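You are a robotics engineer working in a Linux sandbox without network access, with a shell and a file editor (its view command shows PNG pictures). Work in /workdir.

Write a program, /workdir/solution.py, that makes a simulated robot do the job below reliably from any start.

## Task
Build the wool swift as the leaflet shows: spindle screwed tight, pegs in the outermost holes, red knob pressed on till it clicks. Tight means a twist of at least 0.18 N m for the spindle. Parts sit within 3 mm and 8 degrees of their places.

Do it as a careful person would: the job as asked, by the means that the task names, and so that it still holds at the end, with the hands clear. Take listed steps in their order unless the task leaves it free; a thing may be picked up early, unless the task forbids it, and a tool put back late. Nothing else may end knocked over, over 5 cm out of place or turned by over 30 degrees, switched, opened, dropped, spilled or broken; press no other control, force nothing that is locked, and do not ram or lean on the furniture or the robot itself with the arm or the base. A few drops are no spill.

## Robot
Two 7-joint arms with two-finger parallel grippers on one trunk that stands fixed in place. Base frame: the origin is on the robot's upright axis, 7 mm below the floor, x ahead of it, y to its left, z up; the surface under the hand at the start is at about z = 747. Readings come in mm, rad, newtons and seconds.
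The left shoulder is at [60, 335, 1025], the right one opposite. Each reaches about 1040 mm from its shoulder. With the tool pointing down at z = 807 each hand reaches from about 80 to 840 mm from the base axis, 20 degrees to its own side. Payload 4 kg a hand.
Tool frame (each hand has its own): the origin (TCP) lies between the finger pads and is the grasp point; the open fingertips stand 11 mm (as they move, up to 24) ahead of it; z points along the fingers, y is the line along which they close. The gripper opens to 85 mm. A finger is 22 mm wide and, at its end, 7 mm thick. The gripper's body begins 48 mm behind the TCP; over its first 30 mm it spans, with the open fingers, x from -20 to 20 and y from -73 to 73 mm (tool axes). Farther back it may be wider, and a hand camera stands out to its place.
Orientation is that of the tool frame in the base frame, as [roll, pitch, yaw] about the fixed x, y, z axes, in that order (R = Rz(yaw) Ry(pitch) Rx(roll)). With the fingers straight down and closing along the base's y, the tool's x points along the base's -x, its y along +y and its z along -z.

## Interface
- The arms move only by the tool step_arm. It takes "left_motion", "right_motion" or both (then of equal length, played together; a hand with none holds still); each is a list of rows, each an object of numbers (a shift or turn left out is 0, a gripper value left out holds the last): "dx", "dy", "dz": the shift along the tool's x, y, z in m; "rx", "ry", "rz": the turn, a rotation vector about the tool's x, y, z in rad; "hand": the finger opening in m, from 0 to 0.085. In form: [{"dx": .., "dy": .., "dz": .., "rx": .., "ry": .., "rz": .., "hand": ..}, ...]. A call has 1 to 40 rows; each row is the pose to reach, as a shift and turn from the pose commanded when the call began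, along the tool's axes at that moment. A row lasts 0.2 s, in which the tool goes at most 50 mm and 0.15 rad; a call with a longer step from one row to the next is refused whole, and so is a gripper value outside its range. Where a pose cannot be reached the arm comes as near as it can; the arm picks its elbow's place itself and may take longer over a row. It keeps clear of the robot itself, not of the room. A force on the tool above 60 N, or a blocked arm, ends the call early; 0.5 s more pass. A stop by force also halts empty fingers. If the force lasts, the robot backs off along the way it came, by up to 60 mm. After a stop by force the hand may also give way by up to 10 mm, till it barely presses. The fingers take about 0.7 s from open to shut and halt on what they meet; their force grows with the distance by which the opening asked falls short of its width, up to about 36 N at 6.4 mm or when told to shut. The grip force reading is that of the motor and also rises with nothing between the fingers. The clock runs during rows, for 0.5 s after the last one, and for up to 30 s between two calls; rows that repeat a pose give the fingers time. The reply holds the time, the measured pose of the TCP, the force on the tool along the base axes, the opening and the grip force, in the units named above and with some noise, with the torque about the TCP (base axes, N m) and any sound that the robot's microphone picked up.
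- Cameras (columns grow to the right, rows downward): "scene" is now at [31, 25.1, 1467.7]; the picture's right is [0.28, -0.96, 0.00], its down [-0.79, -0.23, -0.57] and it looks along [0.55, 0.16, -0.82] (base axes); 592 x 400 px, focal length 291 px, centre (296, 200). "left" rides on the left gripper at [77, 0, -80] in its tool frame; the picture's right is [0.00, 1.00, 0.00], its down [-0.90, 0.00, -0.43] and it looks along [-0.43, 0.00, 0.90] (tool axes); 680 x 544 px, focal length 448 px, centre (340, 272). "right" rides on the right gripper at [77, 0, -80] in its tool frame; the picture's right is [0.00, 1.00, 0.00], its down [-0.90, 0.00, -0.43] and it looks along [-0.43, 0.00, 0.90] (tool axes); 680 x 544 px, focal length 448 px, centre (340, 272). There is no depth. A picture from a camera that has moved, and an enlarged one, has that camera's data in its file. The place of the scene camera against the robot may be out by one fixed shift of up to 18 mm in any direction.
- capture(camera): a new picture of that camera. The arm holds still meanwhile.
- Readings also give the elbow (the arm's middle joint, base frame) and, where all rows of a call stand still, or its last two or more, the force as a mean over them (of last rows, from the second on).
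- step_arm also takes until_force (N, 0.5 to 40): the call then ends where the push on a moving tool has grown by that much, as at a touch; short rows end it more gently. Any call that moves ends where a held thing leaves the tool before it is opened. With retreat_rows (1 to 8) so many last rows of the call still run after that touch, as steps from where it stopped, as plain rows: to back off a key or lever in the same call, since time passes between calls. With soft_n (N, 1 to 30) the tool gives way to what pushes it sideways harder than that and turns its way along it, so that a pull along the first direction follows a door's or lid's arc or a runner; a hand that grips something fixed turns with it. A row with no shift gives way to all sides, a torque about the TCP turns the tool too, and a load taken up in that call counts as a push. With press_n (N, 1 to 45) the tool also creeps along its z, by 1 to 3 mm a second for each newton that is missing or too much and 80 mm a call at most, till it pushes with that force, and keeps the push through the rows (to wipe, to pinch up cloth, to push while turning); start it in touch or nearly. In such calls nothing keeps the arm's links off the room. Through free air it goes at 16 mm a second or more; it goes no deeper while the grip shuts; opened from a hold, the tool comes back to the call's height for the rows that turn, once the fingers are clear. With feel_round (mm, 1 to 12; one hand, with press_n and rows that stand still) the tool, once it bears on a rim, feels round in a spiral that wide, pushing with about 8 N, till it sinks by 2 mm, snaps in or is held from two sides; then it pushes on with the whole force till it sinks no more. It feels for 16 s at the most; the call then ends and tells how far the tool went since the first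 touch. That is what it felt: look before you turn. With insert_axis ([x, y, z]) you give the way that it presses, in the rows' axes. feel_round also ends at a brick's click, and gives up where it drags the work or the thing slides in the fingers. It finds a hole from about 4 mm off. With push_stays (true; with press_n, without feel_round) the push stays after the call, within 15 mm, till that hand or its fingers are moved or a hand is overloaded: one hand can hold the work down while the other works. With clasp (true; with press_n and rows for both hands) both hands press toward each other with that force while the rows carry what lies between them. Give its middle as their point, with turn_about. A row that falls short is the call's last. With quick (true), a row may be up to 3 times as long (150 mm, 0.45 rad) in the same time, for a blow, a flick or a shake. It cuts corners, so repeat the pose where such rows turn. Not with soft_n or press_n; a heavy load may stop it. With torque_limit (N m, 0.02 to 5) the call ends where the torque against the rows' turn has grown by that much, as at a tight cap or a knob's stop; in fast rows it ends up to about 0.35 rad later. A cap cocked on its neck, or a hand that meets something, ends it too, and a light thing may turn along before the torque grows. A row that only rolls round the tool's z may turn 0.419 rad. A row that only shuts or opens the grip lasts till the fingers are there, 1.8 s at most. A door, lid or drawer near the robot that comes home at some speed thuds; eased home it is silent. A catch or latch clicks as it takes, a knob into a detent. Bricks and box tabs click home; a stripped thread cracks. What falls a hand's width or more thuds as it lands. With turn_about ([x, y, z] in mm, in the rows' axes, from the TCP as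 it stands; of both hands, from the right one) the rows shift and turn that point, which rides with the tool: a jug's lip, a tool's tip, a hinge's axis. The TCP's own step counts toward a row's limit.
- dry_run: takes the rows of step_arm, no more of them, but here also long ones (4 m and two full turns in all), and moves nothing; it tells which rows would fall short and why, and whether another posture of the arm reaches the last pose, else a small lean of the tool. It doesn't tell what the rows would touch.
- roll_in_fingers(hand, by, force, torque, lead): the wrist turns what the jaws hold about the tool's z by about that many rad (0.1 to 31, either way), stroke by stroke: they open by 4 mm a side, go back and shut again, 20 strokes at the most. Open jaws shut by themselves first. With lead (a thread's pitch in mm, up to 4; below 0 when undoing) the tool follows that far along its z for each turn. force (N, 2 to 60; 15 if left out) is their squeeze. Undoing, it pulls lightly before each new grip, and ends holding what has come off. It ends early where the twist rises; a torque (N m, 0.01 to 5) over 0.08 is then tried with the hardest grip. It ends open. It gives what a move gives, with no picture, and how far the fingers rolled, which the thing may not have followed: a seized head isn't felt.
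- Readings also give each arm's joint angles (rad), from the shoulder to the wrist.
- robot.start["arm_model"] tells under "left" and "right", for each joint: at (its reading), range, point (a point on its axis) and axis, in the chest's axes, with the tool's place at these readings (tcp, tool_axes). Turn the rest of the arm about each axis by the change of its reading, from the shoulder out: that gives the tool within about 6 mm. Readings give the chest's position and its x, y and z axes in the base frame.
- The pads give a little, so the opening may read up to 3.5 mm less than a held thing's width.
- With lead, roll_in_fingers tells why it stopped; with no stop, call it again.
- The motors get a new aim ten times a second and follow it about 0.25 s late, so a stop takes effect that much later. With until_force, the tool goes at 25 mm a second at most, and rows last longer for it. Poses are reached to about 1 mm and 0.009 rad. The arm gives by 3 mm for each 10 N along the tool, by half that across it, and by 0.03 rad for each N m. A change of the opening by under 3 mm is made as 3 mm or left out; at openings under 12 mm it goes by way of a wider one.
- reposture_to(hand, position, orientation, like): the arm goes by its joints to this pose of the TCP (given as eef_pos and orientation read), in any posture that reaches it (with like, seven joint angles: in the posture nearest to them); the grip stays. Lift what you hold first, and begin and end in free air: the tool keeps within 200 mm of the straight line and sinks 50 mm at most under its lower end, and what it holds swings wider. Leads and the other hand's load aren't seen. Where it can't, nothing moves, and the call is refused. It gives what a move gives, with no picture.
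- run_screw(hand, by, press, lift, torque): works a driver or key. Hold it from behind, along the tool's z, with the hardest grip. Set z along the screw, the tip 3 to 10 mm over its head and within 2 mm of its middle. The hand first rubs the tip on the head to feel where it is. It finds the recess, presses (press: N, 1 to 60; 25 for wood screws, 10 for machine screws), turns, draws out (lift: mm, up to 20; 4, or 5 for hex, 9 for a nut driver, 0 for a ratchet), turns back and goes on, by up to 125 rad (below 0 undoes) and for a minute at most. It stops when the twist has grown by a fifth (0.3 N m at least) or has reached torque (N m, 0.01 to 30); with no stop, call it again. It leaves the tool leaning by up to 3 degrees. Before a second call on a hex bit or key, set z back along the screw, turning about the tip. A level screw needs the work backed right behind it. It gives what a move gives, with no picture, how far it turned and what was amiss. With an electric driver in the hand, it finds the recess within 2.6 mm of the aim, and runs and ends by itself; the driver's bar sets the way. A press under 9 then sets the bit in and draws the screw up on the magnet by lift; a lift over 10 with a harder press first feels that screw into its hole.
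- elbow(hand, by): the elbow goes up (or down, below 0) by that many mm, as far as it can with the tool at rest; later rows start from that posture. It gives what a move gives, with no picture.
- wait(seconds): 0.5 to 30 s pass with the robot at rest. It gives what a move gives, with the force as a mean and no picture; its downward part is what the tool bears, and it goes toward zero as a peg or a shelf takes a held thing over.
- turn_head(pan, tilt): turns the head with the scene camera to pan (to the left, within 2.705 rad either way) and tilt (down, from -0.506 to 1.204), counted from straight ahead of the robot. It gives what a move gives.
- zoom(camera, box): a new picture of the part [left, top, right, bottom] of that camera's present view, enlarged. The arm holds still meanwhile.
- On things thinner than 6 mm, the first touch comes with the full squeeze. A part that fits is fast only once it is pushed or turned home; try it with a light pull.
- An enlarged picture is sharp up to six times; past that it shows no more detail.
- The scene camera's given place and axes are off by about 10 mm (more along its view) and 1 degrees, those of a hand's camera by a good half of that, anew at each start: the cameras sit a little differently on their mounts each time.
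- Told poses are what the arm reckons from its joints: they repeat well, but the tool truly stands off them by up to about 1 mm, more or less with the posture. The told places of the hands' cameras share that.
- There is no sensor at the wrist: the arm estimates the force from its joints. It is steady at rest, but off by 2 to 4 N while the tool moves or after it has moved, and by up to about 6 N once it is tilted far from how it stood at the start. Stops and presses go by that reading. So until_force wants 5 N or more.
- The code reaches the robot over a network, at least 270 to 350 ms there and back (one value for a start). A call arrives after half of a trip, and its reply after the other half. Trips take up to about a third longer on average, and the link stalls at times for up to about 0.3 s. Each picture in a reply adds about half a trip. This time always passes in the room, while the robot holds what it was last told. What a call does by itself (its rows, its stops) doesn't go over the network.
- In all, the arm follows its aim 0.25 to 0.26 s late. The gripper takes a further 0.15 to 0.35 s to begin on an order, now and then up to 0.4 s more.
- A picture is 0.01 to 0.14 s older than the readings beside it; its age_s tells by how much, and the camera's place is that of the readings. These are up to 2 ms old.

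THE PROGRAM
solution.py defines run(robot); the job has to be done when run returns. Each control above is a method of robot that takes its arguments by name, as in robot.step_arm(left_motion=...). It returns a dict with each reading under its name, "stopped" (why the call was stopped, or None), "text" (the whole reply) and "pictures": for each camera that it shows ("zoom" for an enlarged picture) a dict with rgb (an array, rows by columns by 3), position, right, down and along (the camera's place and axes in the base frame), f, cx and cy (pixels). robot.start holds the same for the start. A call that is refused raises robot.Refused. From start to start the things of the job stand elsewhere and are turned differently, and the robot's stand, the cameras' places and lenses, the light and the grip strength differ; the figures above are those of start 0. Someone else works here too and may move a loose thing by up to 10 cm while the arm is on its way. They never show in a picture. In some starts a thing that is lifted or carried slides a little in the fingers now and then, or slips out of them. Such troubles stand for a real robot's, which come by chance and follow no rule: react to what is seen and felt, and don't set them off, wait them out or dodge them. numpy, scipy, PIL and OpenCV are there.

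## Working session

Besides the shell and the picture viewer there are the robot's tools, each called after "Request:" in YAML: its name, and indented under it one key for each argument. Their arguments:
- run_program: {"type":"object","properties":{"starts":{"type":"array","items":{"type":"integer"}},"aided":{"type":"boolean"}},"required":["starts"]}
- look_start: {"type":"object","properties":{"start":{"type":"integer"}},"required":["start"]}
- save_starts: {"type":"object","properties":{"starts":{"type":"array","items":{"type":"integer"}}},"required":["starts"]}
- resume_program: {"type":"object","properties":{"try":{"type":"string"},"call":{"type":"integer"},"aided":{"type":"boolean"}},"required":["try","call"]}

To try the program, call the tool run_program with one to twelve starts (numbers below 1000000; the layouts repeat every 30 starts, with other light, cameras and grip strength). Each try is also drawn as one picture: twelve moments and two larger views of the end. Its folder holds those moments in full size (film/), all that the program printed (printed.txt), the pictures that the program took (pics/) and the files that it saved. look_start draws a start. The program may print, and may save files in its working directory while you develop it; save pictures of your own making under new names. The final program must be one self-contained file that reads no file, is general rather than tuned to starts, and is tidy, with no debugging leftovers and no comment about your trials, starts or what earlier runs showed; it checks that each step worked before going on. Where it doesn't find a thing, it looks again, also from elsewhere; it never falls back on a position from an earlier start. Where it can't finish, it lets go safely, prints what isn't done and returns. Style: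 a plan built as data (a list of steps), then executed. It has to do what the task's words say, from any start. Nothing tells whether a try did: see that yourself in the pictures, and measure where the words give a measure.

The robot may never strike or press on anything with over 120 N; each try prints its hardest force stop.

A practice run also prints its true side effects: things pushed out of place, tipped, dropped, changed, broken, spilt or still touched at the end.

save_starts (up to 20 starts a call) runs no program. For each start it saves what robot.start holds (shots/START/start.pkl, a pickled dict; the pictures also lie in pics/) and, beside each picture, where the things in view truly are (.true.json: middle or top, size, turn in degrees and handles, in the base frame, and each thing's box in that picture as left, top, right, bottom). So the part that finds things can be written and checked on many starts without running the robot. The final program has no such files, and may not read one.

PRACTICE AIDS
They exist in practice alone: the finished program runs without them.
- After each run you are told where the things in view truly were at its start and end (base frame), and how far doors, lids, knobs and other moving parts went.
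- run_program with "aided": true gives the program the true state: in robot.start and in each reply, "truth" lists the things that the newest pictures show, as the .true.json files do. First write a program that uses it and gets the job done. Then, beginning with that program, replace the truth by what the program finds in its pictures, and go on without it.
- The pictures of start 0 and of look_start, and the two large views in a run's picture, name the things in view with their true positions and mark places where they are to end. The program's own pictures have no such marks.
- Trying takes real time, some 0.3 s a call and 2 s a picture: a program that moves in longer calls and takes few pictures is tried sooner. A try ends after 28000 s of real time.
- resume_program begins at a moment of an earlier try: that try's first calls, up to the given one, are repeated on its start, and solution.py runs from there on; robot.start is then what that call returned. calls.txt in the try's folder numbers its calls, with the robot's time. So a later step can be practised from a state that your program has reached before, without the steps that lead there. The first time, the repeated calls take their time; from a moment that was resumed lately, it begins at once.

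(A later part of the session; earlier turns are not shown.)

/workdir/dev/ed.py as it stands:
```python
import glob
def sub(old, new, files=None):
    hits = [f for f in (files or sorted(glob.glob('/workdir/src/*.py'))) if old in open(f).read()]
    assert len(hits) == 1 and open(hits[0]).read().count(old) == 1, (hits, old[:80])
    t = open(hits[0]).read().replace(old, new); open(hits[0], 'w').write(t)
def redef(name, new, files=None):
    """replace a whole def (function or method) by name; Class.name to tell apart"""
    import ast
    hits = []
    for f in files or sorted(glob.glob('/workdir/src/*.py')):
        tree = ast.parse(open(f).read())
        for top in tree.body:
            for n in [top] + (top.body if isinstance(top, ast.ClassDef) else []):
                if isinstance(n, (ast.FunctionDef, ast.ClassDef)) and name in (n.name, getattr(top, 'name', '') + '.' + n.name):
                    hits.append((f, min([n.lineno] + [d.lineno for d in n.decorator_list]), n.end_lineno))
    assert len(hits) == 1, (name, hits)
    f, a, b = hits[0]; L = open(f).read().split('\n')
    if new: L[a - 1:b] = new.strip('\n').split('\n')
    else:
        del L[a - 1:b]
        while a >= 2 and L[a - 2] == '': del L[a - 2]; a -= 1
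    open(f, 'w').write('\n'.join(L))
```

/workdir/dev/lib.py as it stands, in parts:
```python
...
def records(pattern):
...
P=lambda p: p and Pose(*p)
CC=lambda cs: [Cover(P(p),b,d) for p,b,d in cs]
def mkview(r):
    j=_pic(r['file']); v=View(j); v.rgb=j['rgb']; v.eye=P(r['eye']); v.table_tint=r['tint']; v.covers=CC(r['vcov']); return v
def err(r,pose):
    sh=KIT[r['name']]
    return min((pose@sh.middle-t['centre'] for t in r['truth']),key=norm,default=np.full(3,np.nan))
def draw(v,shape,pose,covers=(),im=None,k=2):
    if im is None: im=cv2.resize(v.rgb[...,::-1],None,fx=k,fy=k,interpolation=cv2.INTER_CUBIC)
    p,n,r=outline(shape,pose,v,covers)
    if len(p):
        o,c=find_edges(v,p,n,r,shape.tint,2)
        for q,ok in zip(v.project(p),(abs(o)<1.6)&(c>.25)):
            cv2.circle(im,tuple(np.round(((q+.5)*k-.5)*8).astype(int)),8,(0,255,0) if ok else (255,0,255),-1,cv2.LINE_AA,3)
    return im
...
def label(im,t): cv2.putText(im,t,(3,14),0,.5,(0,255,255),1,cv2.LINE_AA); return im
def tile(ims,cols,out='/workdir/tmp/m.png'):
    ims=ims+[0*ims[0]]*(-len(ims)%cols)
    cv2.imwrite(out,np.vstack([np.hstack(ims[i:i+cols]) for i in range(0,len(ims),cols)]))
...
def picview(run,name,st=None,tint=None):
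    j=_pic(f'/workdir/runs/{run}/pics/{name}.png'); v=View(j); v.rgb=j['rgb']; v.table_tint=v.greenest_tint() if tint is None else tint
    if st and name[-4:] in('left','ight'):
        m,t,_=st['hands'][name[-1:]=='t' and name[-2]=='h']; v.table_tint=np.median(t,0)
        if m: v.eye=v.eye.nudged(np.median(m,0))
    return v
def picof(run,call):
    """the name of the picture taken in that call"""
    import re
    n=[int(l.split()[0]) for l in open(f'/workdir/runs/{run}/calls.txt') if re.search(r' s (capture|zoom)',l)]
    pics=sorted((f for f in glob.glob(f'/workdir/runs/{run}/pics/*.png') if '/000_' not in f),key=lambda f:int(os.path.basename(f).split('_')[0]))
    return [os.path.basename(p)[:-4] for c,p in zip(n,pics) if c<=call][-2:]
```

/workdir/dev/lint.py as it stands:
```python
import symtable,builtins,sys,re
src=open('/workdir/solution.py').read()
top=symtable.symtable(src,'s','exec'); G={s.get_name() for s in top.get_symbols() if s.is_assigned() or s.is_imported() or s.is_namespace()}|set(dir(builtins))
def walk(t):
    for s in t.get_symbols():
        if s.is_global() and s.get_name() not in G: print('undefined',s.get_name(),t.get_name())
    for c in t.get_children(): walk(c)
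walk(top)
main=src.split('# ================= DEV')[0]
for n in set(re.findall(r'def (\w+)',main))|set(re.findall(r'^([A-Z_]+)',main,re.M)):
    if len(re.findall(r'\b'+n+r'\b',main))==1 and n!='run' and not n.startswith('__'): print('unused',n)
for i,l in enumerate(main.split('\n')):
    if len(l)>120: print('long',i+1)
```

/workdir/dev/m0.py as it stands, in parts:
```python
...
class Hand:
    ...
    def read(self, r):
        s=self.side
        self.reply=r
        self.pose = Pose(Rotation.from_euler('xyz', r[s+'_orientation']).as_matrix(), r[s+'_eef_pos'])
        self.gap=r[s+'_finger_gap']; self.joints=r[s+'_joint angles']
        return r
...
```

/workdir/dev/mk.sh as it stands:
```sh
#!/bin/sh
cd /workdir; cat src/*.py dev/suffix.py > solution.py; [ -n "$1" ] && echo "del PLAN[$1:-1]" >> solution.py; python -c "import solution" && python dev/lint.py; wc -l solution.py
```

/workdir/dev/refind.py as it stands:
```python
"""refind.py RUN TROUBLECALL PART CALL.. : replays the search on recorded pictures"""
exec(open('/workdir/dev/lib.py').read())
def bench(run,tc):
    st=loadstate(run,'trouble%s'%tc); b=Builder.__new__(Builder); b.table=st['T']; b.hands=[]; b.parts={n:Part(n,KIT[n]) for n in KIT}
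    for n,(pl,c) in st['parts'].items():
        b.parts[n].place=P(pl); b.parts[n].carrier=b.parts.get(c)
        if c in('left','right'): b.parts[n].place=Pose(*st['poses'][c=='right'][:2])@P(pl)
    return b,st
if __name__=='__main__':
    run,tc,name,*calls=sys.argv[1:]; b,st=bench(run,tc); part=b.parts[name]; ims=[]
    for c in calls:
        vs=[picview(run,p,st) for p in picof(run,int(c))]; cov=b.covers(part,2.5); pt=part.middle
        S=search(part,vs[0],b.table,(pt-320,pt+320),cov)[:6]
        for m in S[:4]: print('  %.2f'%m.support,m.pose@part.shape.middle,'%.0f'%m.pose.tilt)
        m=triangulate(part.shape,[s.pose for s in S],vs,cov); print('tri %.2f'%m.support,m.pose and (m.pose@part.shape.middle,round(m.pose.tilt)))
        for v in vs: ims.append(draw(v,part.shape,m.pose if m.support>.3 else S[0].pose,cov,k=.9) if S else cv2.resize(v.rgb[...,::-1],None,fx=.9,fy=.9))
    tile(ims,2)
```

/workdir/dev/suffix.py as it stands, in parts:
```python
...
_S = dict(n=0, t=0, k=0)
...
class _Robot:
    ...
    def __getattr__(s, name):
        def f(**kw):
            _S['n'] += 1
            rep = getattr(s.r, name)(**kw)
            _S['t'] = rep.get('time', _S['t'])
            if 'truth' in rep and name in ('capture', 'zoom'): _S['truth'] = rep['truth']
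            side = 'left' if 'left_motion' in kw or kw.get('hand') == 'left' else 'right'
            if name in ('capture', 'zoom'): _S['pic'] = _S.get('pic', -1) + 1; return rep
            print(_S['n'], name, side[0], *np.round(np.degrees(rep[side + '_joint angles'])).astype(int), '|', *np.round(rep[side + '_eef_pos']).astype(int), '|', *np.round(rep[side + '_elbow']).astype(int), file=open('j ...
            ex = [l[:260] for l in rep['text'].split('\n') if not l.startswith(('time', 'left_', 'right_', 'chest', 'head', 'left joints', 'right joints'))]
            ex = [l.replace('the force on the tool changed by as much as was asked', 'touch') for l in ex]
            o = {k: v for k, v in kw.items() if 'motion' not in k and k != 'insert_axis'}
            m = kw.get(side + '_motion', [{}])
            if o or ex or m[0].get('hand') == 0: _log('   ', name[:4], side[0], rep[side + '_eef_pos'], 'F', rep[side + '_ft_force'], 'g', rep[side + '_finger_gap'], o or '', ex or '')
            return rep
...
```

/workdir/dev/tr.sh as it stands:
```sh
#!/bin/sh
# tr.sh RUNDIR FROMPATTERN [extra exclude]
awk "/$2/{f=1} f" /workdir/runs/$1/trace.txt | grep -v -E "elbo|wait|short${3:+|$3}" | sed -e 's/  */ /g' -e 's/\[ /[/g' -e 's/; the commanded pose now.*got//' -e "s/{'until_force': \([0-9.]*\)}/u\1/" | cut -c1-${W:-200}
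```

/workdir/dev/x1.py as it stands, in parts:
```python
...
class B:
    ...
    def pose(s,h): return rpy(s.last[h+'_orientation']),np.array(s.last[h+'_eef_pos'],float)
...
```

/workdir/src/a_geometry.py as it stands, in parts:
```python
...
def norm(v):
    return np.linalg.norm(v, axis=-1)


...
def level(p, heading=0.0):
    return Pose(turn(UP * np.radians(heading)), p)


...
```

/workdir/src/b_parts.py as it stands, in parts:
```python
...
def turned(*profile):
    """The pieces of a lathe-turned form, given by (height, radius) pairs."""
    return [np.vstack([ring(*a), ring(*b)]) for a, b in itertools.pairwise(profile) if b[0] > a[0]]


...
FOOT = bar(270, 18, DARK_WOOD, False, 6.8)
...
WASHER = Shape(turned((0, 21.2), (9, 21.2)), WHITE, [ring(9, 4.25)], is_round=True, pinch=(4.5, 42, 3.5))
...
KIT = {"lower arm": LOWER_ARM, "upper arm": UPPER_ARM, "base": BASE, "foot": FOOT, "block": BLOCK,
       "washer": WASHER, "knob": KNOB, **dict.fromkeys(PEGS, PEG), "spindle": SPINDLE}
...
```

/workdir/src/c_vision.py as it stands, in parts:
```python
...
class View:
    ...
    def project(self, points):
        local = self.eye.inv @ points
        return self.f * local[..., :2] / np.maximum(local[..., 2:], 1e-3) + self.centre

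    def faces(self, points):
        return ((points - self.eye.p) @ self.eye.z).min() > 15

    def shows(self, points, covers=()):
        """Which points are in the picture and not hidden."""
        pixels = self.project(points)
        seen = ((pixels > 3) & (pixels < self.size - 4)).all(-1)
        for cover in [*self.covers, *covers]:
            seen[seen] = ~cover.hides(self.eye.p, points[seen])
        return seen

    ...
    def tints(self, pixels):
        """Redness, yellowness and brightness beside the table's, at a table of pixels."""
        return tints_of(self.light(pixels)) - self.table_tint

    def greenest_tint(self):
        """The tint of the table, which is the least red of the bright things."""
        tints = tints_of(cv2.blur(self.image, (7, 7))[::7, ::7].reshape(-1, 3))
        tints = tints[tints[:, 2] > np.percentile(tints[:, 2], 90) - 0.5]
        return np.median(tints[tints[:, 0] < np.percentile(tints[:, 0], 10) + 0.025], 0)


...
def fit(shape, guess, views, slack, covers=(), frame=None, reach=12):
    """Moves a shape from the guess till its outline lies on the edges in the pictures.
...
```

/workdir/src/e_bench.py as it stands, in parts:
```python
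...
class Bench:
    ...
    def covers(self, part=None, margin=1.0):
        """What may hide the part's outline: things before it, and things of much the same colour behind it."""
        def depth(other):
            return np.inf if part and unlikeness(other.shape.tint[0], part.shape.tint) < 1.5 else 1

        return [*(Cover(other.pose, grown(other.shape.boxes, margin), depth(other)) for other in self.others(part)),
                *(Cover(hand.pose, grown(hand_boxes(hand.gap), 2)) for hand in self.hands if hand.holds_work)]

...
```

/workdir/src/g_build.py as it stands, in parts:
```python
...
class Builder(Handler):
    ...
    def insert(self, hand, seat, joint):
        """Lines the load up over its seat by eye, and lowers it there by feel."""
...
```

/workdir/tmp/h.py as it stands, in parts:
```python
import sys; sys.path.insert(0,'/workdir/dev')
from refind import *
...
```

```bash
cd /workdir && cat src/a_geometry.py && cat > tmp/e.py <<'E'
import sys; sys.path.insert(0,'/workdir/dev')
from ed import *
sub('''            if 'truth' in rep and name in ('capture', 'zoom'): _S['truth'] = rep['truth']
''', '''            if 'truth' in rep and name in ('capture', 'zoom'):
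                _S['truth'] = rep['truth']; Y = {t['name']: t['yaw'] for t in rep['truth']}
                if 'spindle' in Y and 'swift base' in Y: print(_S['n'], _S.get('title'), (Y['spindle'] - Y['swift base']) % 360, file=open('yaw.txt', 'a'))
''', ['/workdir/dev/suffix.py'])
E
python tmp/e.py && sh dev/mk.sh
```

```text
"""Builds the wool swift in the leaflet's order. Lengths are in mm, angles in degrees."""
import copy
import itertools
import random
import re
from collections import deque
from contextlib import contextmanager, suppress
from dataclasses import dataclass

import cv2
import numpy as np
from scipy import ndimage
from scipy.spatial import KDTree
from scipy.spatial.transform import Rotation

# ---------------------------------------------------------------- geometry

UP = np.array([0.0, 0.0, 1.0])


class Trouble(Exception):
    """Something did not go as planned; the step may be tried again."""


class NoWay(Trouble):
    """No pose or path within reach and clear of everything was found."""


class Stuck(Trouble):
    """An arm could not follow its path."""


class Pose:
    """A rigid placement: axes R and origin p."""

    def __init__(self, R=None, p=(0, 0, 0)):
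        self.R = np.eye(3) if R is None else np.asarray(R, float)
        self.p = np.asarray(p, float)

    def __matmul__(self, other):
        if isinstance(other, Pose):
            return Pose(self.R @ other.R, self.R @ other.p + self.p)
        return np.asarray(other, float) @ self.R.T + self.p

    x = property(lambda self: self.R[:, 0])
    y = property(lambda self: self.R[:, 1])
    z = property(lambda self: self.R[:, 2])
    inv = property(lambda self: Pose(self.R.T, -self.R.T @ self.p))
    heading = property(lambda self: bearing(self.x))
    tilt = property(lambda self: angle_between(self.z, UP))

    def shifted(self, by):
        return Pose(self.R, self.p + by)

    def raised(self, by):
        return self.shifted(by * UP)

    def advanced(self, by):
        return self.shifted(by * self.z)

    def spun(self, angle):
        return self @ level((0, 0, 0), angle)

    def nudged(self, change):
        """Shifted (mm) and turned (rad) by six numbers, in its own axes."""
        return self @ Pose(turn(change[3:]), change[:3])


def turn(vector):
    return cv2.Rodrigues(np.array(vector, float))[0]


def turn_vector(R):
    return Rotation.from_matrix(R).as_rotvec()


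def norm(v):
    return np.linalg.norm(v, axis=-1)


def unit(v):
    return v / np.maximum(norm(v), 1e-9)[..., None]


def towards(heading):
    a = np.radians(heading)
    return np.stack([np.cos(a), np.sin(a), 0 * a], -1)


def bearing(v):
    return np.degrees(np.arctan2(v[1], v[0]))


def wrap(angle, period=360):
    return (angle + period / 2) % period - period / 2


def angle_between(a, b):
    return np.degrees(np.arccos(np.clip(unit(a) @ unit(b), -1, 1)))


def swing(a, b):
    """The least turn that takes direction a to direction b, as a vector."""
    return unit(np.cross(a, b)) * np.radians(angle_between(a, b))


def level(p, heading=0.0):
    return Pose(turn(UP * np.radians(heading)), p)


def pointing_down(p, heading, lean=0.0):
    """A tool pose with the camera's side towards heading; a positive lean raises the camera."""
    return level(p, heading) @ Pose(np.diag([1.0, -1, -1]) @ turn([0, np.radians(lean), 0]))


def blend(a, b, step, laps=0):
    """Poses on the straight way from a to b, at most a step apart, with so many extra turns about their z."""
    tip = swing(a.z, b.z)
    rest = a.R.T @ turn(tip).T @ b.R
    roll = np.arctan2(rest[1, 0], rest[0, 0]) + 2 * np.pi * laps
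    count = int(max(norm(b.p - a.p) / step, np.hypot(norm(tip), roll) / np.clip(step / 300, 0.05, 0.13))) + 1
    return [Pose(turn(tip * s) @ a.R @ turn(UP * roll * s), a.p + s * (b.p - a.p))
            for s in np.arange(1, count + 1) / count]


def box_distance(points, boxes):
    """Signed distance of each point to the nearest of the boxes, given as (low, high) corners."""
    out = np.maximum(boxes[:, 0] - points[:, None], points[:, None] - boxes[:, 1])
    return (norm(np.maximum(out, 0)) + np.minimum(out.max(-1), 0)).min(1)


def box_corners(boxes):
    return boxes[:, list(itertools.product((0, 1), repeat=3)), (0, 1, 2)].reshape(-1, 3)


@dataclass
class Cover:
    """Boxes that hide what is behind them; with an endless depth, also what is in front of them."""
    pose: Pose
    boxes: np.ndarray
    depth: float = 0.995

    def hides(self, eye, points):
        eye = self.pose.inv @ eye
        ray = (self.pose.inv @ points - eye + 1e-9)[:, None]
        a, b = (self.boxes[:, 0] - eye) / ray, (self.boxes[:, 1] - eye) / ray
        enter, leave = np.minimum(a, b).max(-1), np.maximum(a, b).min(-1)
        return ((enter < leave) & (enter > 0) & (enter < self.depth)).any(1)


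def grown(boxes, by):
    return boxes + np.array([[-by], [by]])
1961 solution.py
```

Request:
run_program:
  starts: [96,99]
  aided: true

```text
start 96: the program ran to its end; ended at 1202 s after 468 calls; force stops 0; side effects: none; picture: runs/049_start96/film.png
truly, at the start (base frame, mm): swift base middle [540.0, 87.0, 758.0], turned -9.0 degrees; cross foot middle [614.0, 274.0, 758.0], turned 174.0 degrees; thick washer middle [516.0, -324.0, 774.0], turned 172.0 degrees; swift arm middle [627.0, 217.0, 757.0], turned -3.0 degrees; swift arm middle [659.0, 372.0, 757.0], turned 1.0 degrees; skein peg middle [446.0, -249.0, 811.0], turned 172.0 degrees; skein peg middle [495.0, -256.0, 811.0], turned 172.0 degrees; skein peg middle [545.0, -263.0, 811.0], turned 172.0 degrees; skein peg middle [594.0, -269.0, 811.0], turned 172.0 degrees; spindle middle [456.0, -11.0, 768.0], turned 46.0 degrees; red knob middle [583.0, -333.0, 780.0], turned -98.0 degrees; drilled block middle [515.0, -294.0, 762.0], turned -98.0 degrees
truly, at the end (base frame, mm): swift base middle [466.0, 23.0, 758.0], turned -121.0 degrees; cross foot middle [466.0, 23.0, 758.0], turned 150.0 degrees; thick washer middle [466.0, 23.0, 812.0], turned -63.0 degrees; swift arm middle [466.0, 22.0, 824.0], turned 15.0 degrees; swift arm middle [466.0, 23.0, 824.0], turned 105.0 degrees; skein peg middle [669.0, 77.0, 874.0], turned -105.0 degrees; skein peg middle [412.0, 226.0, 875.0], turned -43.0 degrees; skein peg middle [263.0, -32.0, 875.0], turned 61.0 degrees; skein peg middle [521.0, -181.0, 875.0], turned 166.0 degrees; spindle middle [466.0, 23.0, 799.0], turned -179.0 degrees; red knob middle [466.0, 23.0, 845.0], turned 30.0 degrees; drilled block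 middle [515.0, -295.0, 762.0], turned -97.0 degrees; wool ball middle [796.0, -513.0, 779.0], turned -133.0 degrees
The swift is built.

start 99: the program ran to its end; ended at 1698 s after 709 calls; force stops 0; side effects: none; picture: runs/049_start99/film.png
truly, at the start (base frame, mm): swift base middle [562.0, -221.0, 757.0], turned 3.0 degrees; cross foot middle [625.0, 106.0, 757.0], turned -123.0 degrees; thick washer middle [576.0, -380.0, 773.0], turned -175.0 degrees; swift arm middle [699.0, 310.0, 756.0], turned -4.0 degrees; swift arm middle [722.0, 401.0, 756.0], turned -10.0 degrees; skein peg middle [491.0, -322.0, 810.0], turned -175.0 degrees; skein peg middle [541.0, -318.0, 810.0], turned -175.0 degrees; skein peg middle [591.0, -314.0, 810.0], turned -175.0 degrees; skein peg middle [640.0, -310.0, 810.0], turned -175.0 degrees; spindle middle [690.0, -107.0, 767.0], turned 154.0 degrees; red knob middle [643.0, -375.0, 779.0], turned -85.0 degrees; drilled block middle [569.0, -351.0, 761.0], turned -85.0 degrees
truly, at the end (base frame, mm): swift base middle [502.0, -51.0, 757.0], turned -46.0 degrees; cross foot middle [502.0, -51.0, 757.0], turned -136.0 degrees; thick washer middle [481.0, -206.0, 753.0], turned 16.0 degrees; swift arm middle [699.0, 310.0, 756.0], turned -4.0 degrees; swift arm middle [722.0, 401.0, 756.0], turned -10.0 degrees; skein peg middle [491.0, -322.0, 810.0], turned -175.0 degrees; skein peg middle [541.0, -318.0, 810.0], turned -175.0 degrees; skein peg middle [591.0, -314.0, 810.0], turned -175.0 degrees; skein peg middle [640.0, -310.0, 810.0], turned -175.0 degrees; spindle middle [502.0, -51.0, 798.0], turned 147.0 degrees; red knob middle [643.0, -375.0, 779.0], turned -85.0 degrees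; drilled block middle [569.0, -351.0, 761.0], turned -85.0 degrees
put the washer on: the washer did not go down
put the washer on: the washer did not go down
put the washer on: the right hand was stopped: stopped in row 2 (right hand): the held thing left the tool; the commanded pose is now the measured one
put the washer on: the washer is nowhere to be seen
put the washer on: the washer is nowhere to be seen
put the washer on: the washer is nowhere to be seen
put the washer on: the washer is nowhere to be seen
put the washer on: the washer is nowhere to be seen
Not done: put the washer on; put the lower arm on; cross the upper arm over it; press the knob on till it clicks; push peg 1 into an outermost hole; push peg 2 into an outermost hole; push peg 3 into an outermost hole; push peg 4 into an outermost hole; press the knob on again if it has popped off; stand clear
```

```bash
cd /workdir; uniq -f1 runs/049_start96/yaw.txt | awk '{print $1, $2, $3, $4, $NF}' | tail -12; W=175 sh dev/tr.sh 049_start99 "STEP put the washer" "see (peg|block|knob|lower|upper)|examine (block|lower|upper)|turn r" | head -60
```

```text
120 cross the foot 300.0
141 screw the spindle 300.0
150 screw the spindle 119.0
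164 screw the spindle 118.0
188 put the washer 302.0
211 put the lower 302.0
240 cross the upper 302.0
269 press the knob 302.0
302 push peg 1 302.0
347 push peg 2 302.0
387 push peg 3 302.0
423 push peg 4 302.0
186 564 STEP put the washer on cpu 56
186 564 pick washer
191 576 see washer ok 1.00 [576.5 -381. 768.3] h-85.2 t0.0 d [-0.6 -0.4 -0. ] [0. 0. 0.] ERR [0.5 -1. -0.2]
193 582 step r [577.0, -380.2, 791.8] F [0.0, -0.3, 0.7] g 55.9 u8 
196 587 step r [576.1, -381.0, 792.4] F [0.0, -0.8, -0.2] g 42.1 
197 589 picked right [575.6 -381.3 821.8] h-85.2 t0.1 twist -69/-80
197 589 insert washer
201 603 see washer HELD ok 0.77 [452.7 -17. 861.7] h29.8 t0.4 d [0.1 0. -0. ] [0. -0.4 -0. ] ERR [0.7 1. 0.2]
201 603 see base ok 0.85 [499.9 -44.8 748.2] h-44.8 t0.0 d [0. -0. 0.] [0. 0. 0.2] ERR [-1.1 1.2 0.2]
201 603 see foot ok 0.85 [504.9 -43.1 748.1] h44.9 t0.0 d [5. 1.7 -0.1] [0. 0. -0.1] ERR [4.9 2.9 0.1]
206 612 step r [505.0, -43.0, 865.2] F [0.2, 0.0, 0.2] g 41.3 u7.0 ["stopped in row 8 (right hand): touch"]
207 614 step r [505.1, -42.9, 865.2] F [-0.2, -0.3, 0.0] g 41.3 u7.0 ["stopped in row 4 (right hand): touch"]
209 617 step r [505.5, -42.5, 865.1] F [-2.3, -1.7, 7.9] g 41.3 {'press_n': 8} 
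210 619 step r [505.4, -42.0, 860.7] F [1.1, 0.0, 0.3] g 39.2 u7.0 ["stopped in row 5 (right hand): touch"]
211 621 step r [504.6, -43.2, 860.2] F [0.9, -0.4, 0.2] g 39.2 u7.0 ["stopped in row 5 (right hand): touch"]
213 640 step r [509.5, -45.4, 859.0] F [3.6, 3.8, 6.9] g 39.2 {'press_n': 8, 'feel_round': 5} ['the right tool went since the first touch: [4.8, -2.3, -1.1]']
214 642 step r [509.1, -45.9, 859.0] F [0.0, 0.4, 0.4] g 39.2 u7.0 ["stopped in row 5 (right hand): touch"]
214 642 TROUBLE the washer did not go down
222 662 see base ok 0.95 [505.7 -46.2 748.3] h-46.1 t0.0 d [0.9 -3.1 0.2] [0. 0. -1.3] ERR [-0.3 0.8 0.3]
232 682 insert washer
237 699 see washer HELD FAIL 0.35 [457.1 -18.9 861.6] h28.8 t8.4 d [-0.7 -0. 1.1] [0. -8.8 0. ] ERR [0.7 0.4 -2.9]
237 699 see base ok 0.77 [506. -46.4 748.2] h-46.0 t0.0 d [0.2 -0.2 -0.1] [0. 0. 0.1] ERR [-0. 0.6 0.2]
237 699 see foot ok 0.83 [503.9 -50.5 748.2] h43.7 t0.0 d [-2.1 -4.1 -0. ] [0. 0. 0.] ERR [-2.1 -3.5 0.2]
240 706 step r [504.6, -50.6, 869.7] F [-0.2, 0.7, 0.5] g 38.9 u7.0 ["stopped in row 6 (right hand): touch"]
242 709 step r [505.3, -49.5, 868.7] F [0.0, -0.3, 7.0] g 38.9 {'press_n': 8} 
243 711 step r [505.8, -48.9, 867.8] F [-0.1, -0.7, 0.8] g 38.9 u7.0 ["stopped in row 5 (right hand): touch"]
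245 715 step r [505.3, -49.2, 859.1] F [0.7, -0.3, 0.5] g 38.9 {'press_n': 8, 'feel_round': 5} ['the right tool went since the first touch: [-1.8, -1.3, -7.6]', 'stopped in ro
246 717 step r [505.2, -49.2, 859.1] F [0.5, -0.7, 0.7] g 38.9 u7.0 ["stopped in row 4 (right hand): touch"]
246 717 TROUBLE the washer did not go down
253 734 see washer HELD FAIL 0.44 [492. -211.4 780.4] h134.9 t0.2 d [-2.9 -0.1 2.8] [0. -0.1 0. ] ERR [0.9 -1.4 -4.1]
254 736 step r [489.6, -210.8, 797.2] F [0.2, -0.2, 0.7] g 22.7 ['stopped in row 2 (right hand): the held thing left the tool; the commanded pose is now the measured one']
261 747 see base ok 0.94 [503.5 -50.2 748.3] h-46.1 t0.0 d [-0.3 0.2 0. ] [0. 0. -0.1] ERR [1.5 0.8 0.3]
267 760 examine washer [489.3 -210.6 768.2] False ERR [8.3 -4.6 25. ] yaw 16 tilt 180
281 787 examine washer [550. -500. 748.2] False ERR [8.3 -4.6 25. ] yaw 16 tilt 180
287 799 examine washer [750. -500. 748.2] False ERR [8.3 -4.6 25. ] yaw 16 tilt 180
292 808 examine washer [550. -280. 748.2] False ERR [8.3 -4.6 25. ] yaw 16 tilt 180
297 817 examine washer [750. -280. 748.2] False ERR [8.3 -4.6 25. ] yaw 16 tilt 180
301 825 examine washer [550. -60. 748.2] False ERR [8.3 -4.6 25. ] yaw 16 tilt 180
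307 839 examine washer [750. -60. 748.2] False ERR [8.3 -4.6 25. ] yaw 16 tilt 180
314 854 examine washer [550. 160. 748.2] False ERR [8.3 -4.6 25. ] yaw 16 tilt 180
320 867 examine washer [750. 160. 748.2] False ERR [8.3 -4.6 25. ] yaw 16 tilt 180
324 874 examine washer [550. 380. 748.2] False ERR [8.3 -4.6 25. ] yaw 16 tilt 180
331 888 examine washer [750. 380. 748.2] False ERR [8.3 -4.6 25. ] yaw 16 tilt 180
337 906 examine washer [550. 600. 748.2] False ERR [8.3 -4.6 25. ] yaw 16 tilt 180
343 921 examine washer [750. 600. 748.2] False ERR [8.3 -4.6 25. ] yaw 16 tilt 180
351 939 see base ok 1.00 [503.5 -50.5 748.3] h-46.2 t0.0 d [-0. -0.3 0. ] [0. 0. -0.1] ERR [1.5 0.5 0.3]
355 947 examine washer [489.3 -210.6 768.2] False ERR [8.3 -4.6 25. ] yaw 16 tilt 180
368 969 examine washer [550. -500. 748.2] False ERR [8.3 -4.6 25. ] yaw 16 tilt 180
374 980 examine washer [750. -500. 748.2] False ERR [8.3 -4.6 25. ] yaw 16 tilt 180
380 992 examine washer [550. -280. 748.2] False ERR [8.3 -4.6 25. ] yaw 16 tilt 180
386 1005 examine washer [750. -280. 748.2] False ERR [8.3 -4.6 25. ] yaw 16 tilt 180
392 1016 examine washer [550. -60. 748.2] False ERR [8.3 -4.6 25. ] yaw 16 tilt 180
398 1030 examine washer [750. -60. 748.2] False ERR [8.3 -4.6 25. ] yaw 16 tilt 180
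403 1044 examine washer [550. 160. 748.2] False ERR [8.3 -4.6 25. ] yaw 16 tilt 180
411 1064 examine washer [750. 160. 748.2] False ERR [8.3 -4.6 25. ] yaw 16 tilt 180
416 1072 examine washer [550. 380. 748.2] False ERR [8.3 -4.6 25. ] yaw 16 tilt 180
422 1087 examine washer [750. 380. 748.2] False ERR [8.3 -4.6 25. ] yaw 16 tilt 180
428 1101 examine washer [550. 600. 748.2] False ERR [8.3 -4.6 25. ] yaw 16 tilt 180
433 1110 examine washer [750. 600. 748.2] False ERR [8.3 -4.6 25. ] yaw 16 tilt 180
441 1128 see base ok 0.95 [503.2 -50.2 748.3] h-46.2 t0.0 d [-0.3 0.3 -0. ] [0. 0. 0.] ERR [1.2 0.8 0.3]
```

View /workdir/runs/049_start99/film.png

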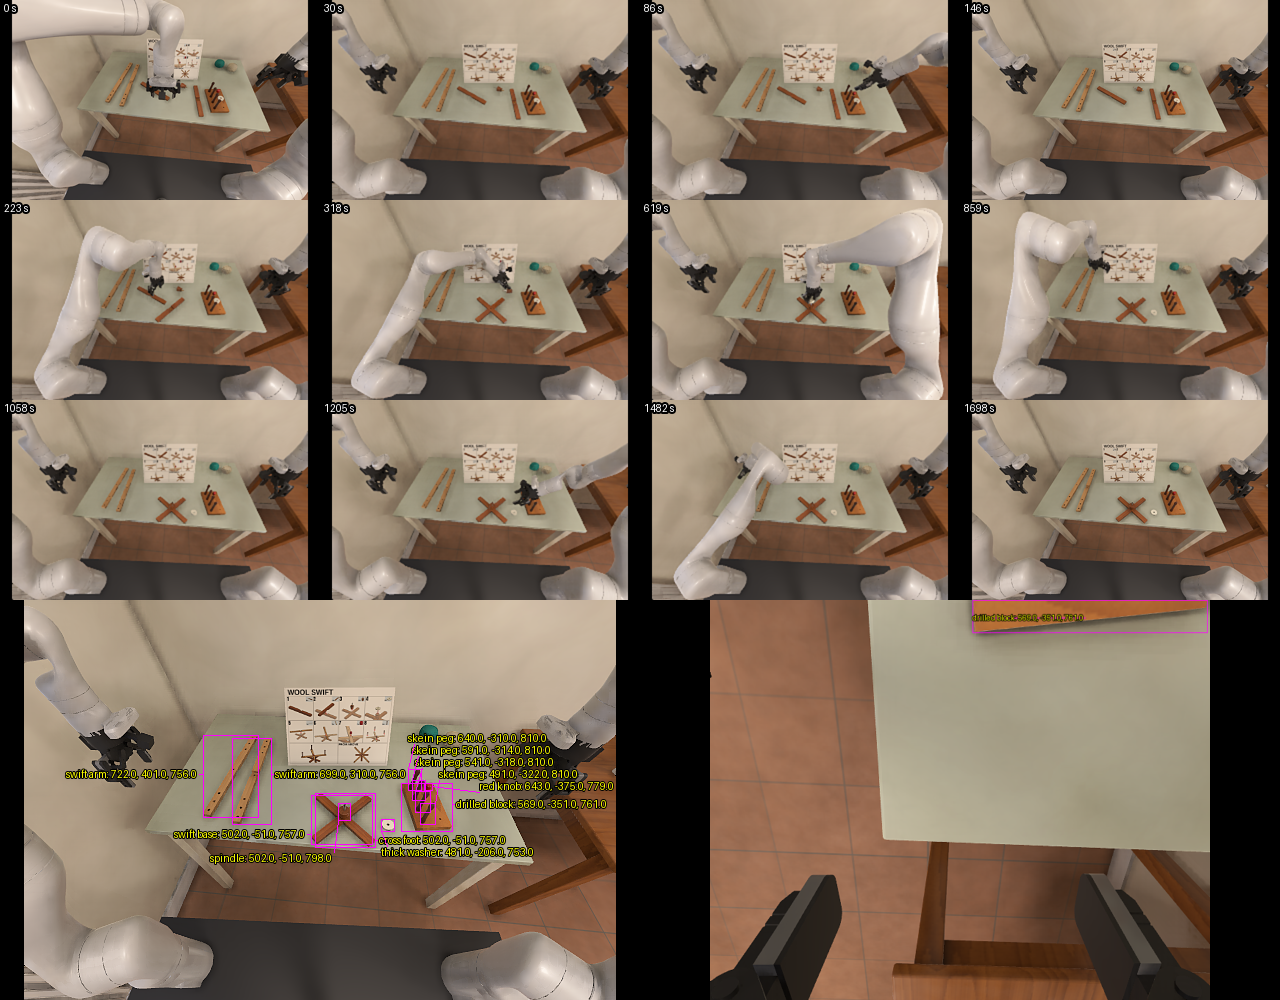

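```bash
cd /workdir && export OMP_NUM_THREADS=1 OPENBLAS_NUM_THREADS=1; cat > tmp/h.py <<'E'
import sys; sys.path.insert(0,'/workdir/dev')
from refind import *
run='049_start99'; ims=[]
for r in records(run):
    if r['n'] in (201,237) and r['name']=='foot':
        v=mkview(r); g=P(r['guess']); m=fit(FOOT,g,[v],r['slack'],CC(r['covers']))
        print(r['n'],'first %.2f'%m.support,err(r,m.pose),'guess',err(r,g))
        ims.append(label(draw(v,FOOT,m.pose,CC(r['covers']),k=0.9),str(r['n'])))
tc=sorted(int(f[len('/workdir/runs/%s/trouble'%run):-4]) for f in glob.glob('/workdir/runs/%s/trouble*'%run)); print(tc)
b,st=bench(run,tc[-1])
for n in picof(run,267):
    v=picview(run,n,st); g=level((481,-206,b.table.height))
    pts=np.array([[g.p+(12*np.cos(a),12*np.sin(a),9) for a in range(6)],[g.p+(45*np.cos(a),45*np.sin(a),0) for a in range(6)]])
    print(n,v.tints(v.project(pts)).mean(1),'ref',v.table_tint,'own',v.greenest_tint(),'fit %.2f'%fit(WASHER,g,[v],(3,3,3,1,1,0)).support)
ims.append(label(draw(v,WASHER,g,k=0.9),n))
tile(ims,3)
E
python tmp/h.py
```

```text
201 first 0.69 [1.07 0.07 0.26] guess [-0.15  1.25  0.24]
237 first 0.66 [ 0.73 -0.14  0.24] guess [-0.05  0.62  0.23]
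[214, 246]
304_right [[ 0.03 -0.01  0.22]
 [-0.   -0.    0.02]] ref [0.05 0.15 5.05] own [0.05 0.15 5.02] fit 1.00
308_left [[ 0.03 -0.03  0.4 ]
 [ 0.   -0.02  0.21]] ref [0.04 0.17 4.99] own [0.04 0.15 5.14] fit 0.35
```

View /workdir/tmp/m.png

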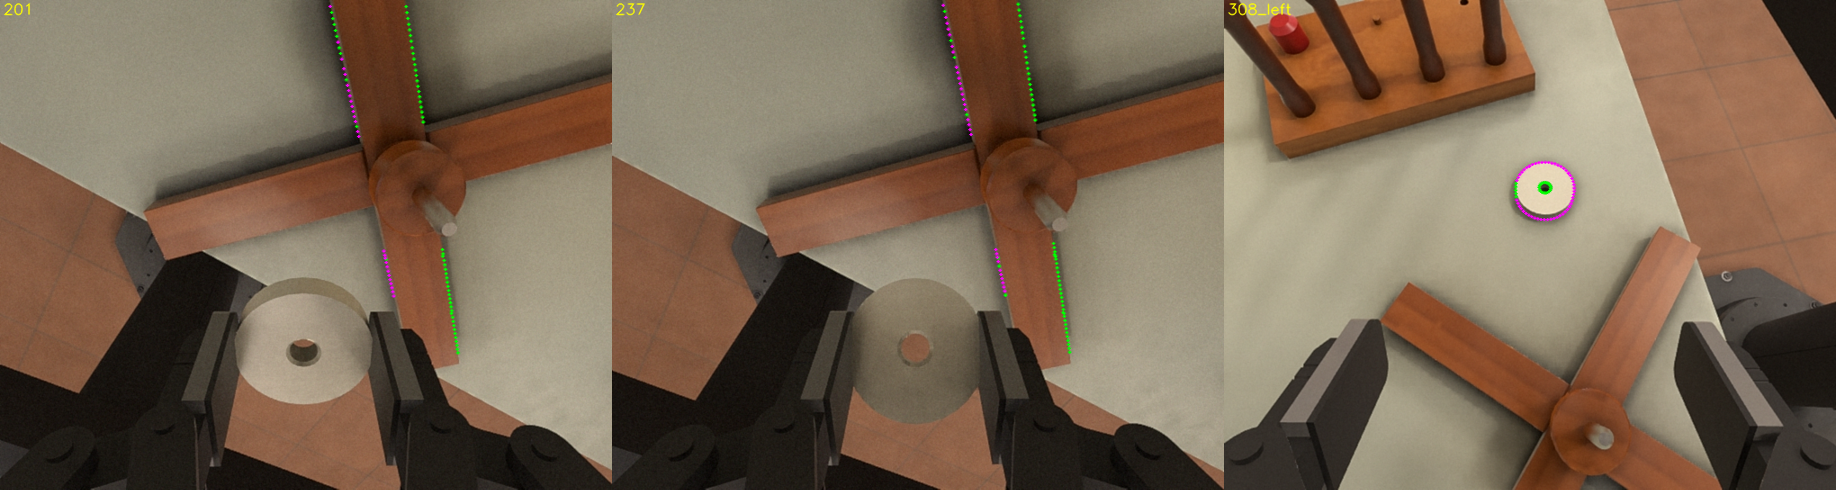

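```bash
cd /workdir && export OMP_NUM_THREADS=1 OPENBLAS_NUM_THREADS=1; cat > tmp/h.py <<'E'
import sys; sys.path.insert(0,'/workdir/dev')
from refind import *
# crossed-bar checks: lengthwise drift of the accepted fit
n=0; big=[]
for r in records('04[1-9]*'):
    if not r['held'] and not KIT[r['name']].is_round and abs(r['slack'][0]-1.2)<.01 and abs(r['slack'][1]-1.6)<.01 and r['support']>.45:
        d=(P(r['guess']).inv@P(r['pose'])).p; n+=1
        if abs(d[0])>1.5: big.append('%s:%d %s d%.1f sup %.2f errg %.1f err %.1f'%(r['run'],r['n'],r['name'],d[0],r['support'],(err(r,P(r['guess']))@P(r['guess']).R)[0],(err(r,P(r['pose']))@P(r['guess']).R)[0]))
print(n); print('\n'.join(big))
E
python tmp/h.py; grep -h "examine washer" runs/0[2-4]*/trace.txt | grep True | wc -l; grep -l "examine washer" runs/0[2-4]*/trace.txt; cat > tmp/h2.py <<'E'
import sys; sys.path.insert(0,'/workdir/dev')
from refind import *
run='049_start99'; b,st=bench(run,246); g=level((481,-206,b.table.height)); V=[]
for f in sorted(glob.glob('/workdir/runs/%s/pics/*.png'%run)):
    n=os.path.basename(f)[:-4]
    if 300<int(n.split('_')[0]) and n[-1]=='t':
        v=picview(run,n,st)
        if v.faces(g.p[None]) and v.shows(g@WASHER.corners,b.covers(b.parts['washer'])).all() and v.project(g.p)[1]<330 and norm(v.eye.p-g.p)<400: V.append(v)
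R=[r for r in records('04[3-9]*') if r['name']=='washer' and not(r['run']==run and r['n']>210)]
print(len(V),len(R))
for own,mean,stray in [(0,.15,.3),(1,.15,.3),(0,.4,.45),(1,.4,.45),(0,.6,.55),(1,.3,.4)]:
    WASHER.tint=np.array([[0.04,0,mean],[.06,.1,stray]]); S=[]
    for v in V:
        w=copy.copy(v)
        if own: w.table_tint=v.greenest_tint()
        S.append(fit(WASHER,g,[w],(3,3,3,1,1,0)).support)
    T={}
    for r in R: T.setdefault('held' if r['held'] else r['carrier'],[]).append(fit(WASHER,P(r['guess']),[mkview(r)],r['slack'],CC(r['covers']),P(r['frame'])).support)
    print(own,mean,stray,'table',np.percentile(S,[0,10,30,50]),{k:np.percentile(x,[0,10,50]).round(2).tolist() for k,x in T.items()})
E
python tmp/h2.py
```

```text
863
041_start30:357 lower arm d-1.7 sup 1.00 errg 0.3 err -1.2
042_start42:209 base d-3.6 sup 0.89 errg -1.3 err -4.8
043_start60:223 base d4.7 sup 0.95 errg 0.9 err 5.6
043_start60:314 foot d4.5 sup 0.54 errg 0.5 err 5.0
044_start73:199 base d-4.4 sup 0.96 errg -0.6 err -5.0
045_start76:239 base d-4.5 sup 0.78 errg 0.7 err -3.7
045_start76:239 foot d-4.4 sup 0.85 errg 1.1 err -3.3
045_start83:245 base d-2.7 sup 0.60 errg 0.9 err -1.8
045_start88:210 base d-4.6 sup 0.97 errg 0.8 err -3.7
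047_start92:234 base d4.5 sup 1.00 errg -1.9 err 2.5
049_start99:201 foot d4.7 sup 0.85 errg 0.8 err 5.5
049_start99:237 foot d-4.3 sup 0.83 errg 0.4 err -3.9
7
runs/037_start16/trace.txt
runs/037_start7/trace.txt
runs/038_start19/trace.txt
runs/038_start2/trace.txt
runs/038_start27/trace.txt
runs/038_start28/trace.txt
runs/038_start7/trace.txt
runs/041_start46/trace.txt
runs/049_start99/trace.txt
19 161
0 0.15 0.3 table [0.33 0.34 0.69 0.72] {'block': [0.19, 0.91, 1.0], 'held': [0.22, 0.32, 0.43], 'base': [0.47, 0.69, 0.97]}
1 0.15 0.3 table [0.59 0.66 0.71 0.72] {'block': [0.19, 0.91, 1.0], 'held': [0.22, 0.32, 0.43], 'base': [0.47, 0.69, 0.97]}
0 0.4 0.45 table [0.68 0.69 0.71 0.72] {'block': [0.19, 0.91, 1.0], 'held': [0.3, 0.33, 0.41], 'base': [0.71, 0.84, 0.97]}
1 0.4 0.45 table [0.68 0.69 0.71 0.72] {'block': [0.19, 0.91, 1.0], 'held': [0.3, 0.33, 0.41], 'base': [0.71, 0.84, 0.97]}
0 0.6 0.55 table [0.68 0.69 0.71 0.72] {'block': [0.19, 0.9, 1.0], 'held': [0.22, 0.32, 0.38], 'base': [0.58, 0.69, 0.92]}
1 0.3 0.4 table [0.68 0.7  0.71 0.72] {'block': [0.19, 0.91, 1.0], 'held': [0.3, 0.33, 0.41], 'base': [0.82, 0.9, 0.97]}
```

```bash
cd /workdir && export OMP_NUM_THREADS=1 OPENBLAS_NUM_THREADS=1; python - <<'E'
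t=open('tmp/h2.py').read()
t=t[:t.index('for own,mean')]+'''
full=WASHER.pieces
R+=[r for r in records('03[78]*') if r['name']=='washer' and r['carrier'] is None and r['truth'] and norm(err(r,P(r['guess'])))<4]
for low,mean,stray in [(0,.3,.4),(8.9,.3,.4),(8.9,.15,.3),(8.9,.4,.45),(8.9,.3,.5)]:
    WASHER.tint=np.array([[0.04,0,mean],[.06,.1,stray]]); WASHER.pieces=turned((low,21.2),(9,21.2))
    S=[fit(WASHER,g,[v],(3,3,3,1,1,0)).support for v in V]
    T={};E={}
    for r in R:
        m=fit(WASHER,P(r['guess']),[mkview(r)],r['slack'],CC(r['covers']),P(r['frame'])); k='held' if r['held'] else r['carrier']
        T.setdefault(k,[]).append(m.support); E.setdefault(k,[]).append(m.pose.p-r['guess'][1] if k=='base' else err(r,m.pose))
    print(low,mean,stray,'table',np.percentile(S,[0,10,50]))
    for k in T: e=np.array(E[k]); print('    ',k,len(e),np.percentile(T[k],[0,10,50]),'xy rms %.2f z %.2f+-%.2f max %.1f'%(np.sqrt(np.nanmean(e[:,:2]**2)*2),np.nanmean(e[:,2]),np.nanstd(e[:,2]),np.nanmax(e[:,2])))
'''
open('tmp/h2.py','w').write(t)
E
python tmp/h2.py
```

```text
19 161
0 0.3 0.4 table [0.46 0.69 0.72]
     block 88 [0.19 0.91 1.  ] xy rms 1.40 z 0.46+-0.53 max 2.0
     held 46 [0.3  0.33 0.43] xy rms 1.18 z 0.84+-0.87 max 3.0
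     base 36 [0.82 0.9  0.97] xy rms 0.04 z -0.54+-0.29 max -0.0
     None 6 [0.79 0.9  1.  ] xy rms 1.35 z 0.39+-0.99 max 2.4
8.9 0.3 0.4 table [0.75 1.   1.  ]
     block 88 [0.79 0.93 1.  ] xy rms 1.35 z 0.46+-0.53 max 2.0
     held 46 [0.29 0.39 0.54] xy rms 1.13 z 0.79+-0.88 max 2.9
     base 36 [0.46 0.58 0.75] xy rms 0.02 z -0.43+-0.29 max 0.1
     None 6 [0.74 0.81 0.99] xy rms 1.29 z 0.39+-1.00 max 2.4
8.9 0.15 0.3 table [0.53 0.59 1.  ]
     block 88 [0.79 0.93 1.  ] xy rms 1.35 z 0.46+-0.53 max 2.0
     held 46 [0.37 0.43 0.55] xy rms 1.12 z 0.74+-0.88 max 2.9
     base 36 [0.12 0.48 0.73] xy rms 0.02 z -0.43+-0.28 max 0.1
     None 6 [0.74 0.81 0.99] xy rms 1.28 z 0.39+-1.00 max 2.4
8.9 0.4 0.45 table [1. 1. 1.]
     block 88 [0.76 0.93 1.  ] xy rms 1.35 z 0.46+-0.53 max 2.0
     held 46 [0.34 0.38 0.53] xy rms 1.12 z 0.82+-0.86 max 2.9
     base 36 [0.42 0.52 0.74] xy rms 0.02 z -0.43+-0.28 max 0.0
     None 6 [0.76 0.82 0.99] xy rms 1.29 z 0.39+-1.00 max 2.4
8.9 0.3 0.5 table [0.71 1.   1.  ]
     block 88 [0.75 0.93 1.  ] xy rms 1.35 z 0.46+-0.53 max 2.0
     held 46 [0.34 0.38 0.54] xy rms 1.14 z 0.71+-0.92 max 2.9
     base 36 [0.43 0.52 0.7 ] xy rms 0.02 z -0.43+-0.28 max 0.0
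     None 6 [0.75 0.81 0.99] xy rms 1.30 z 0.39+-1.00 max 2.4
```

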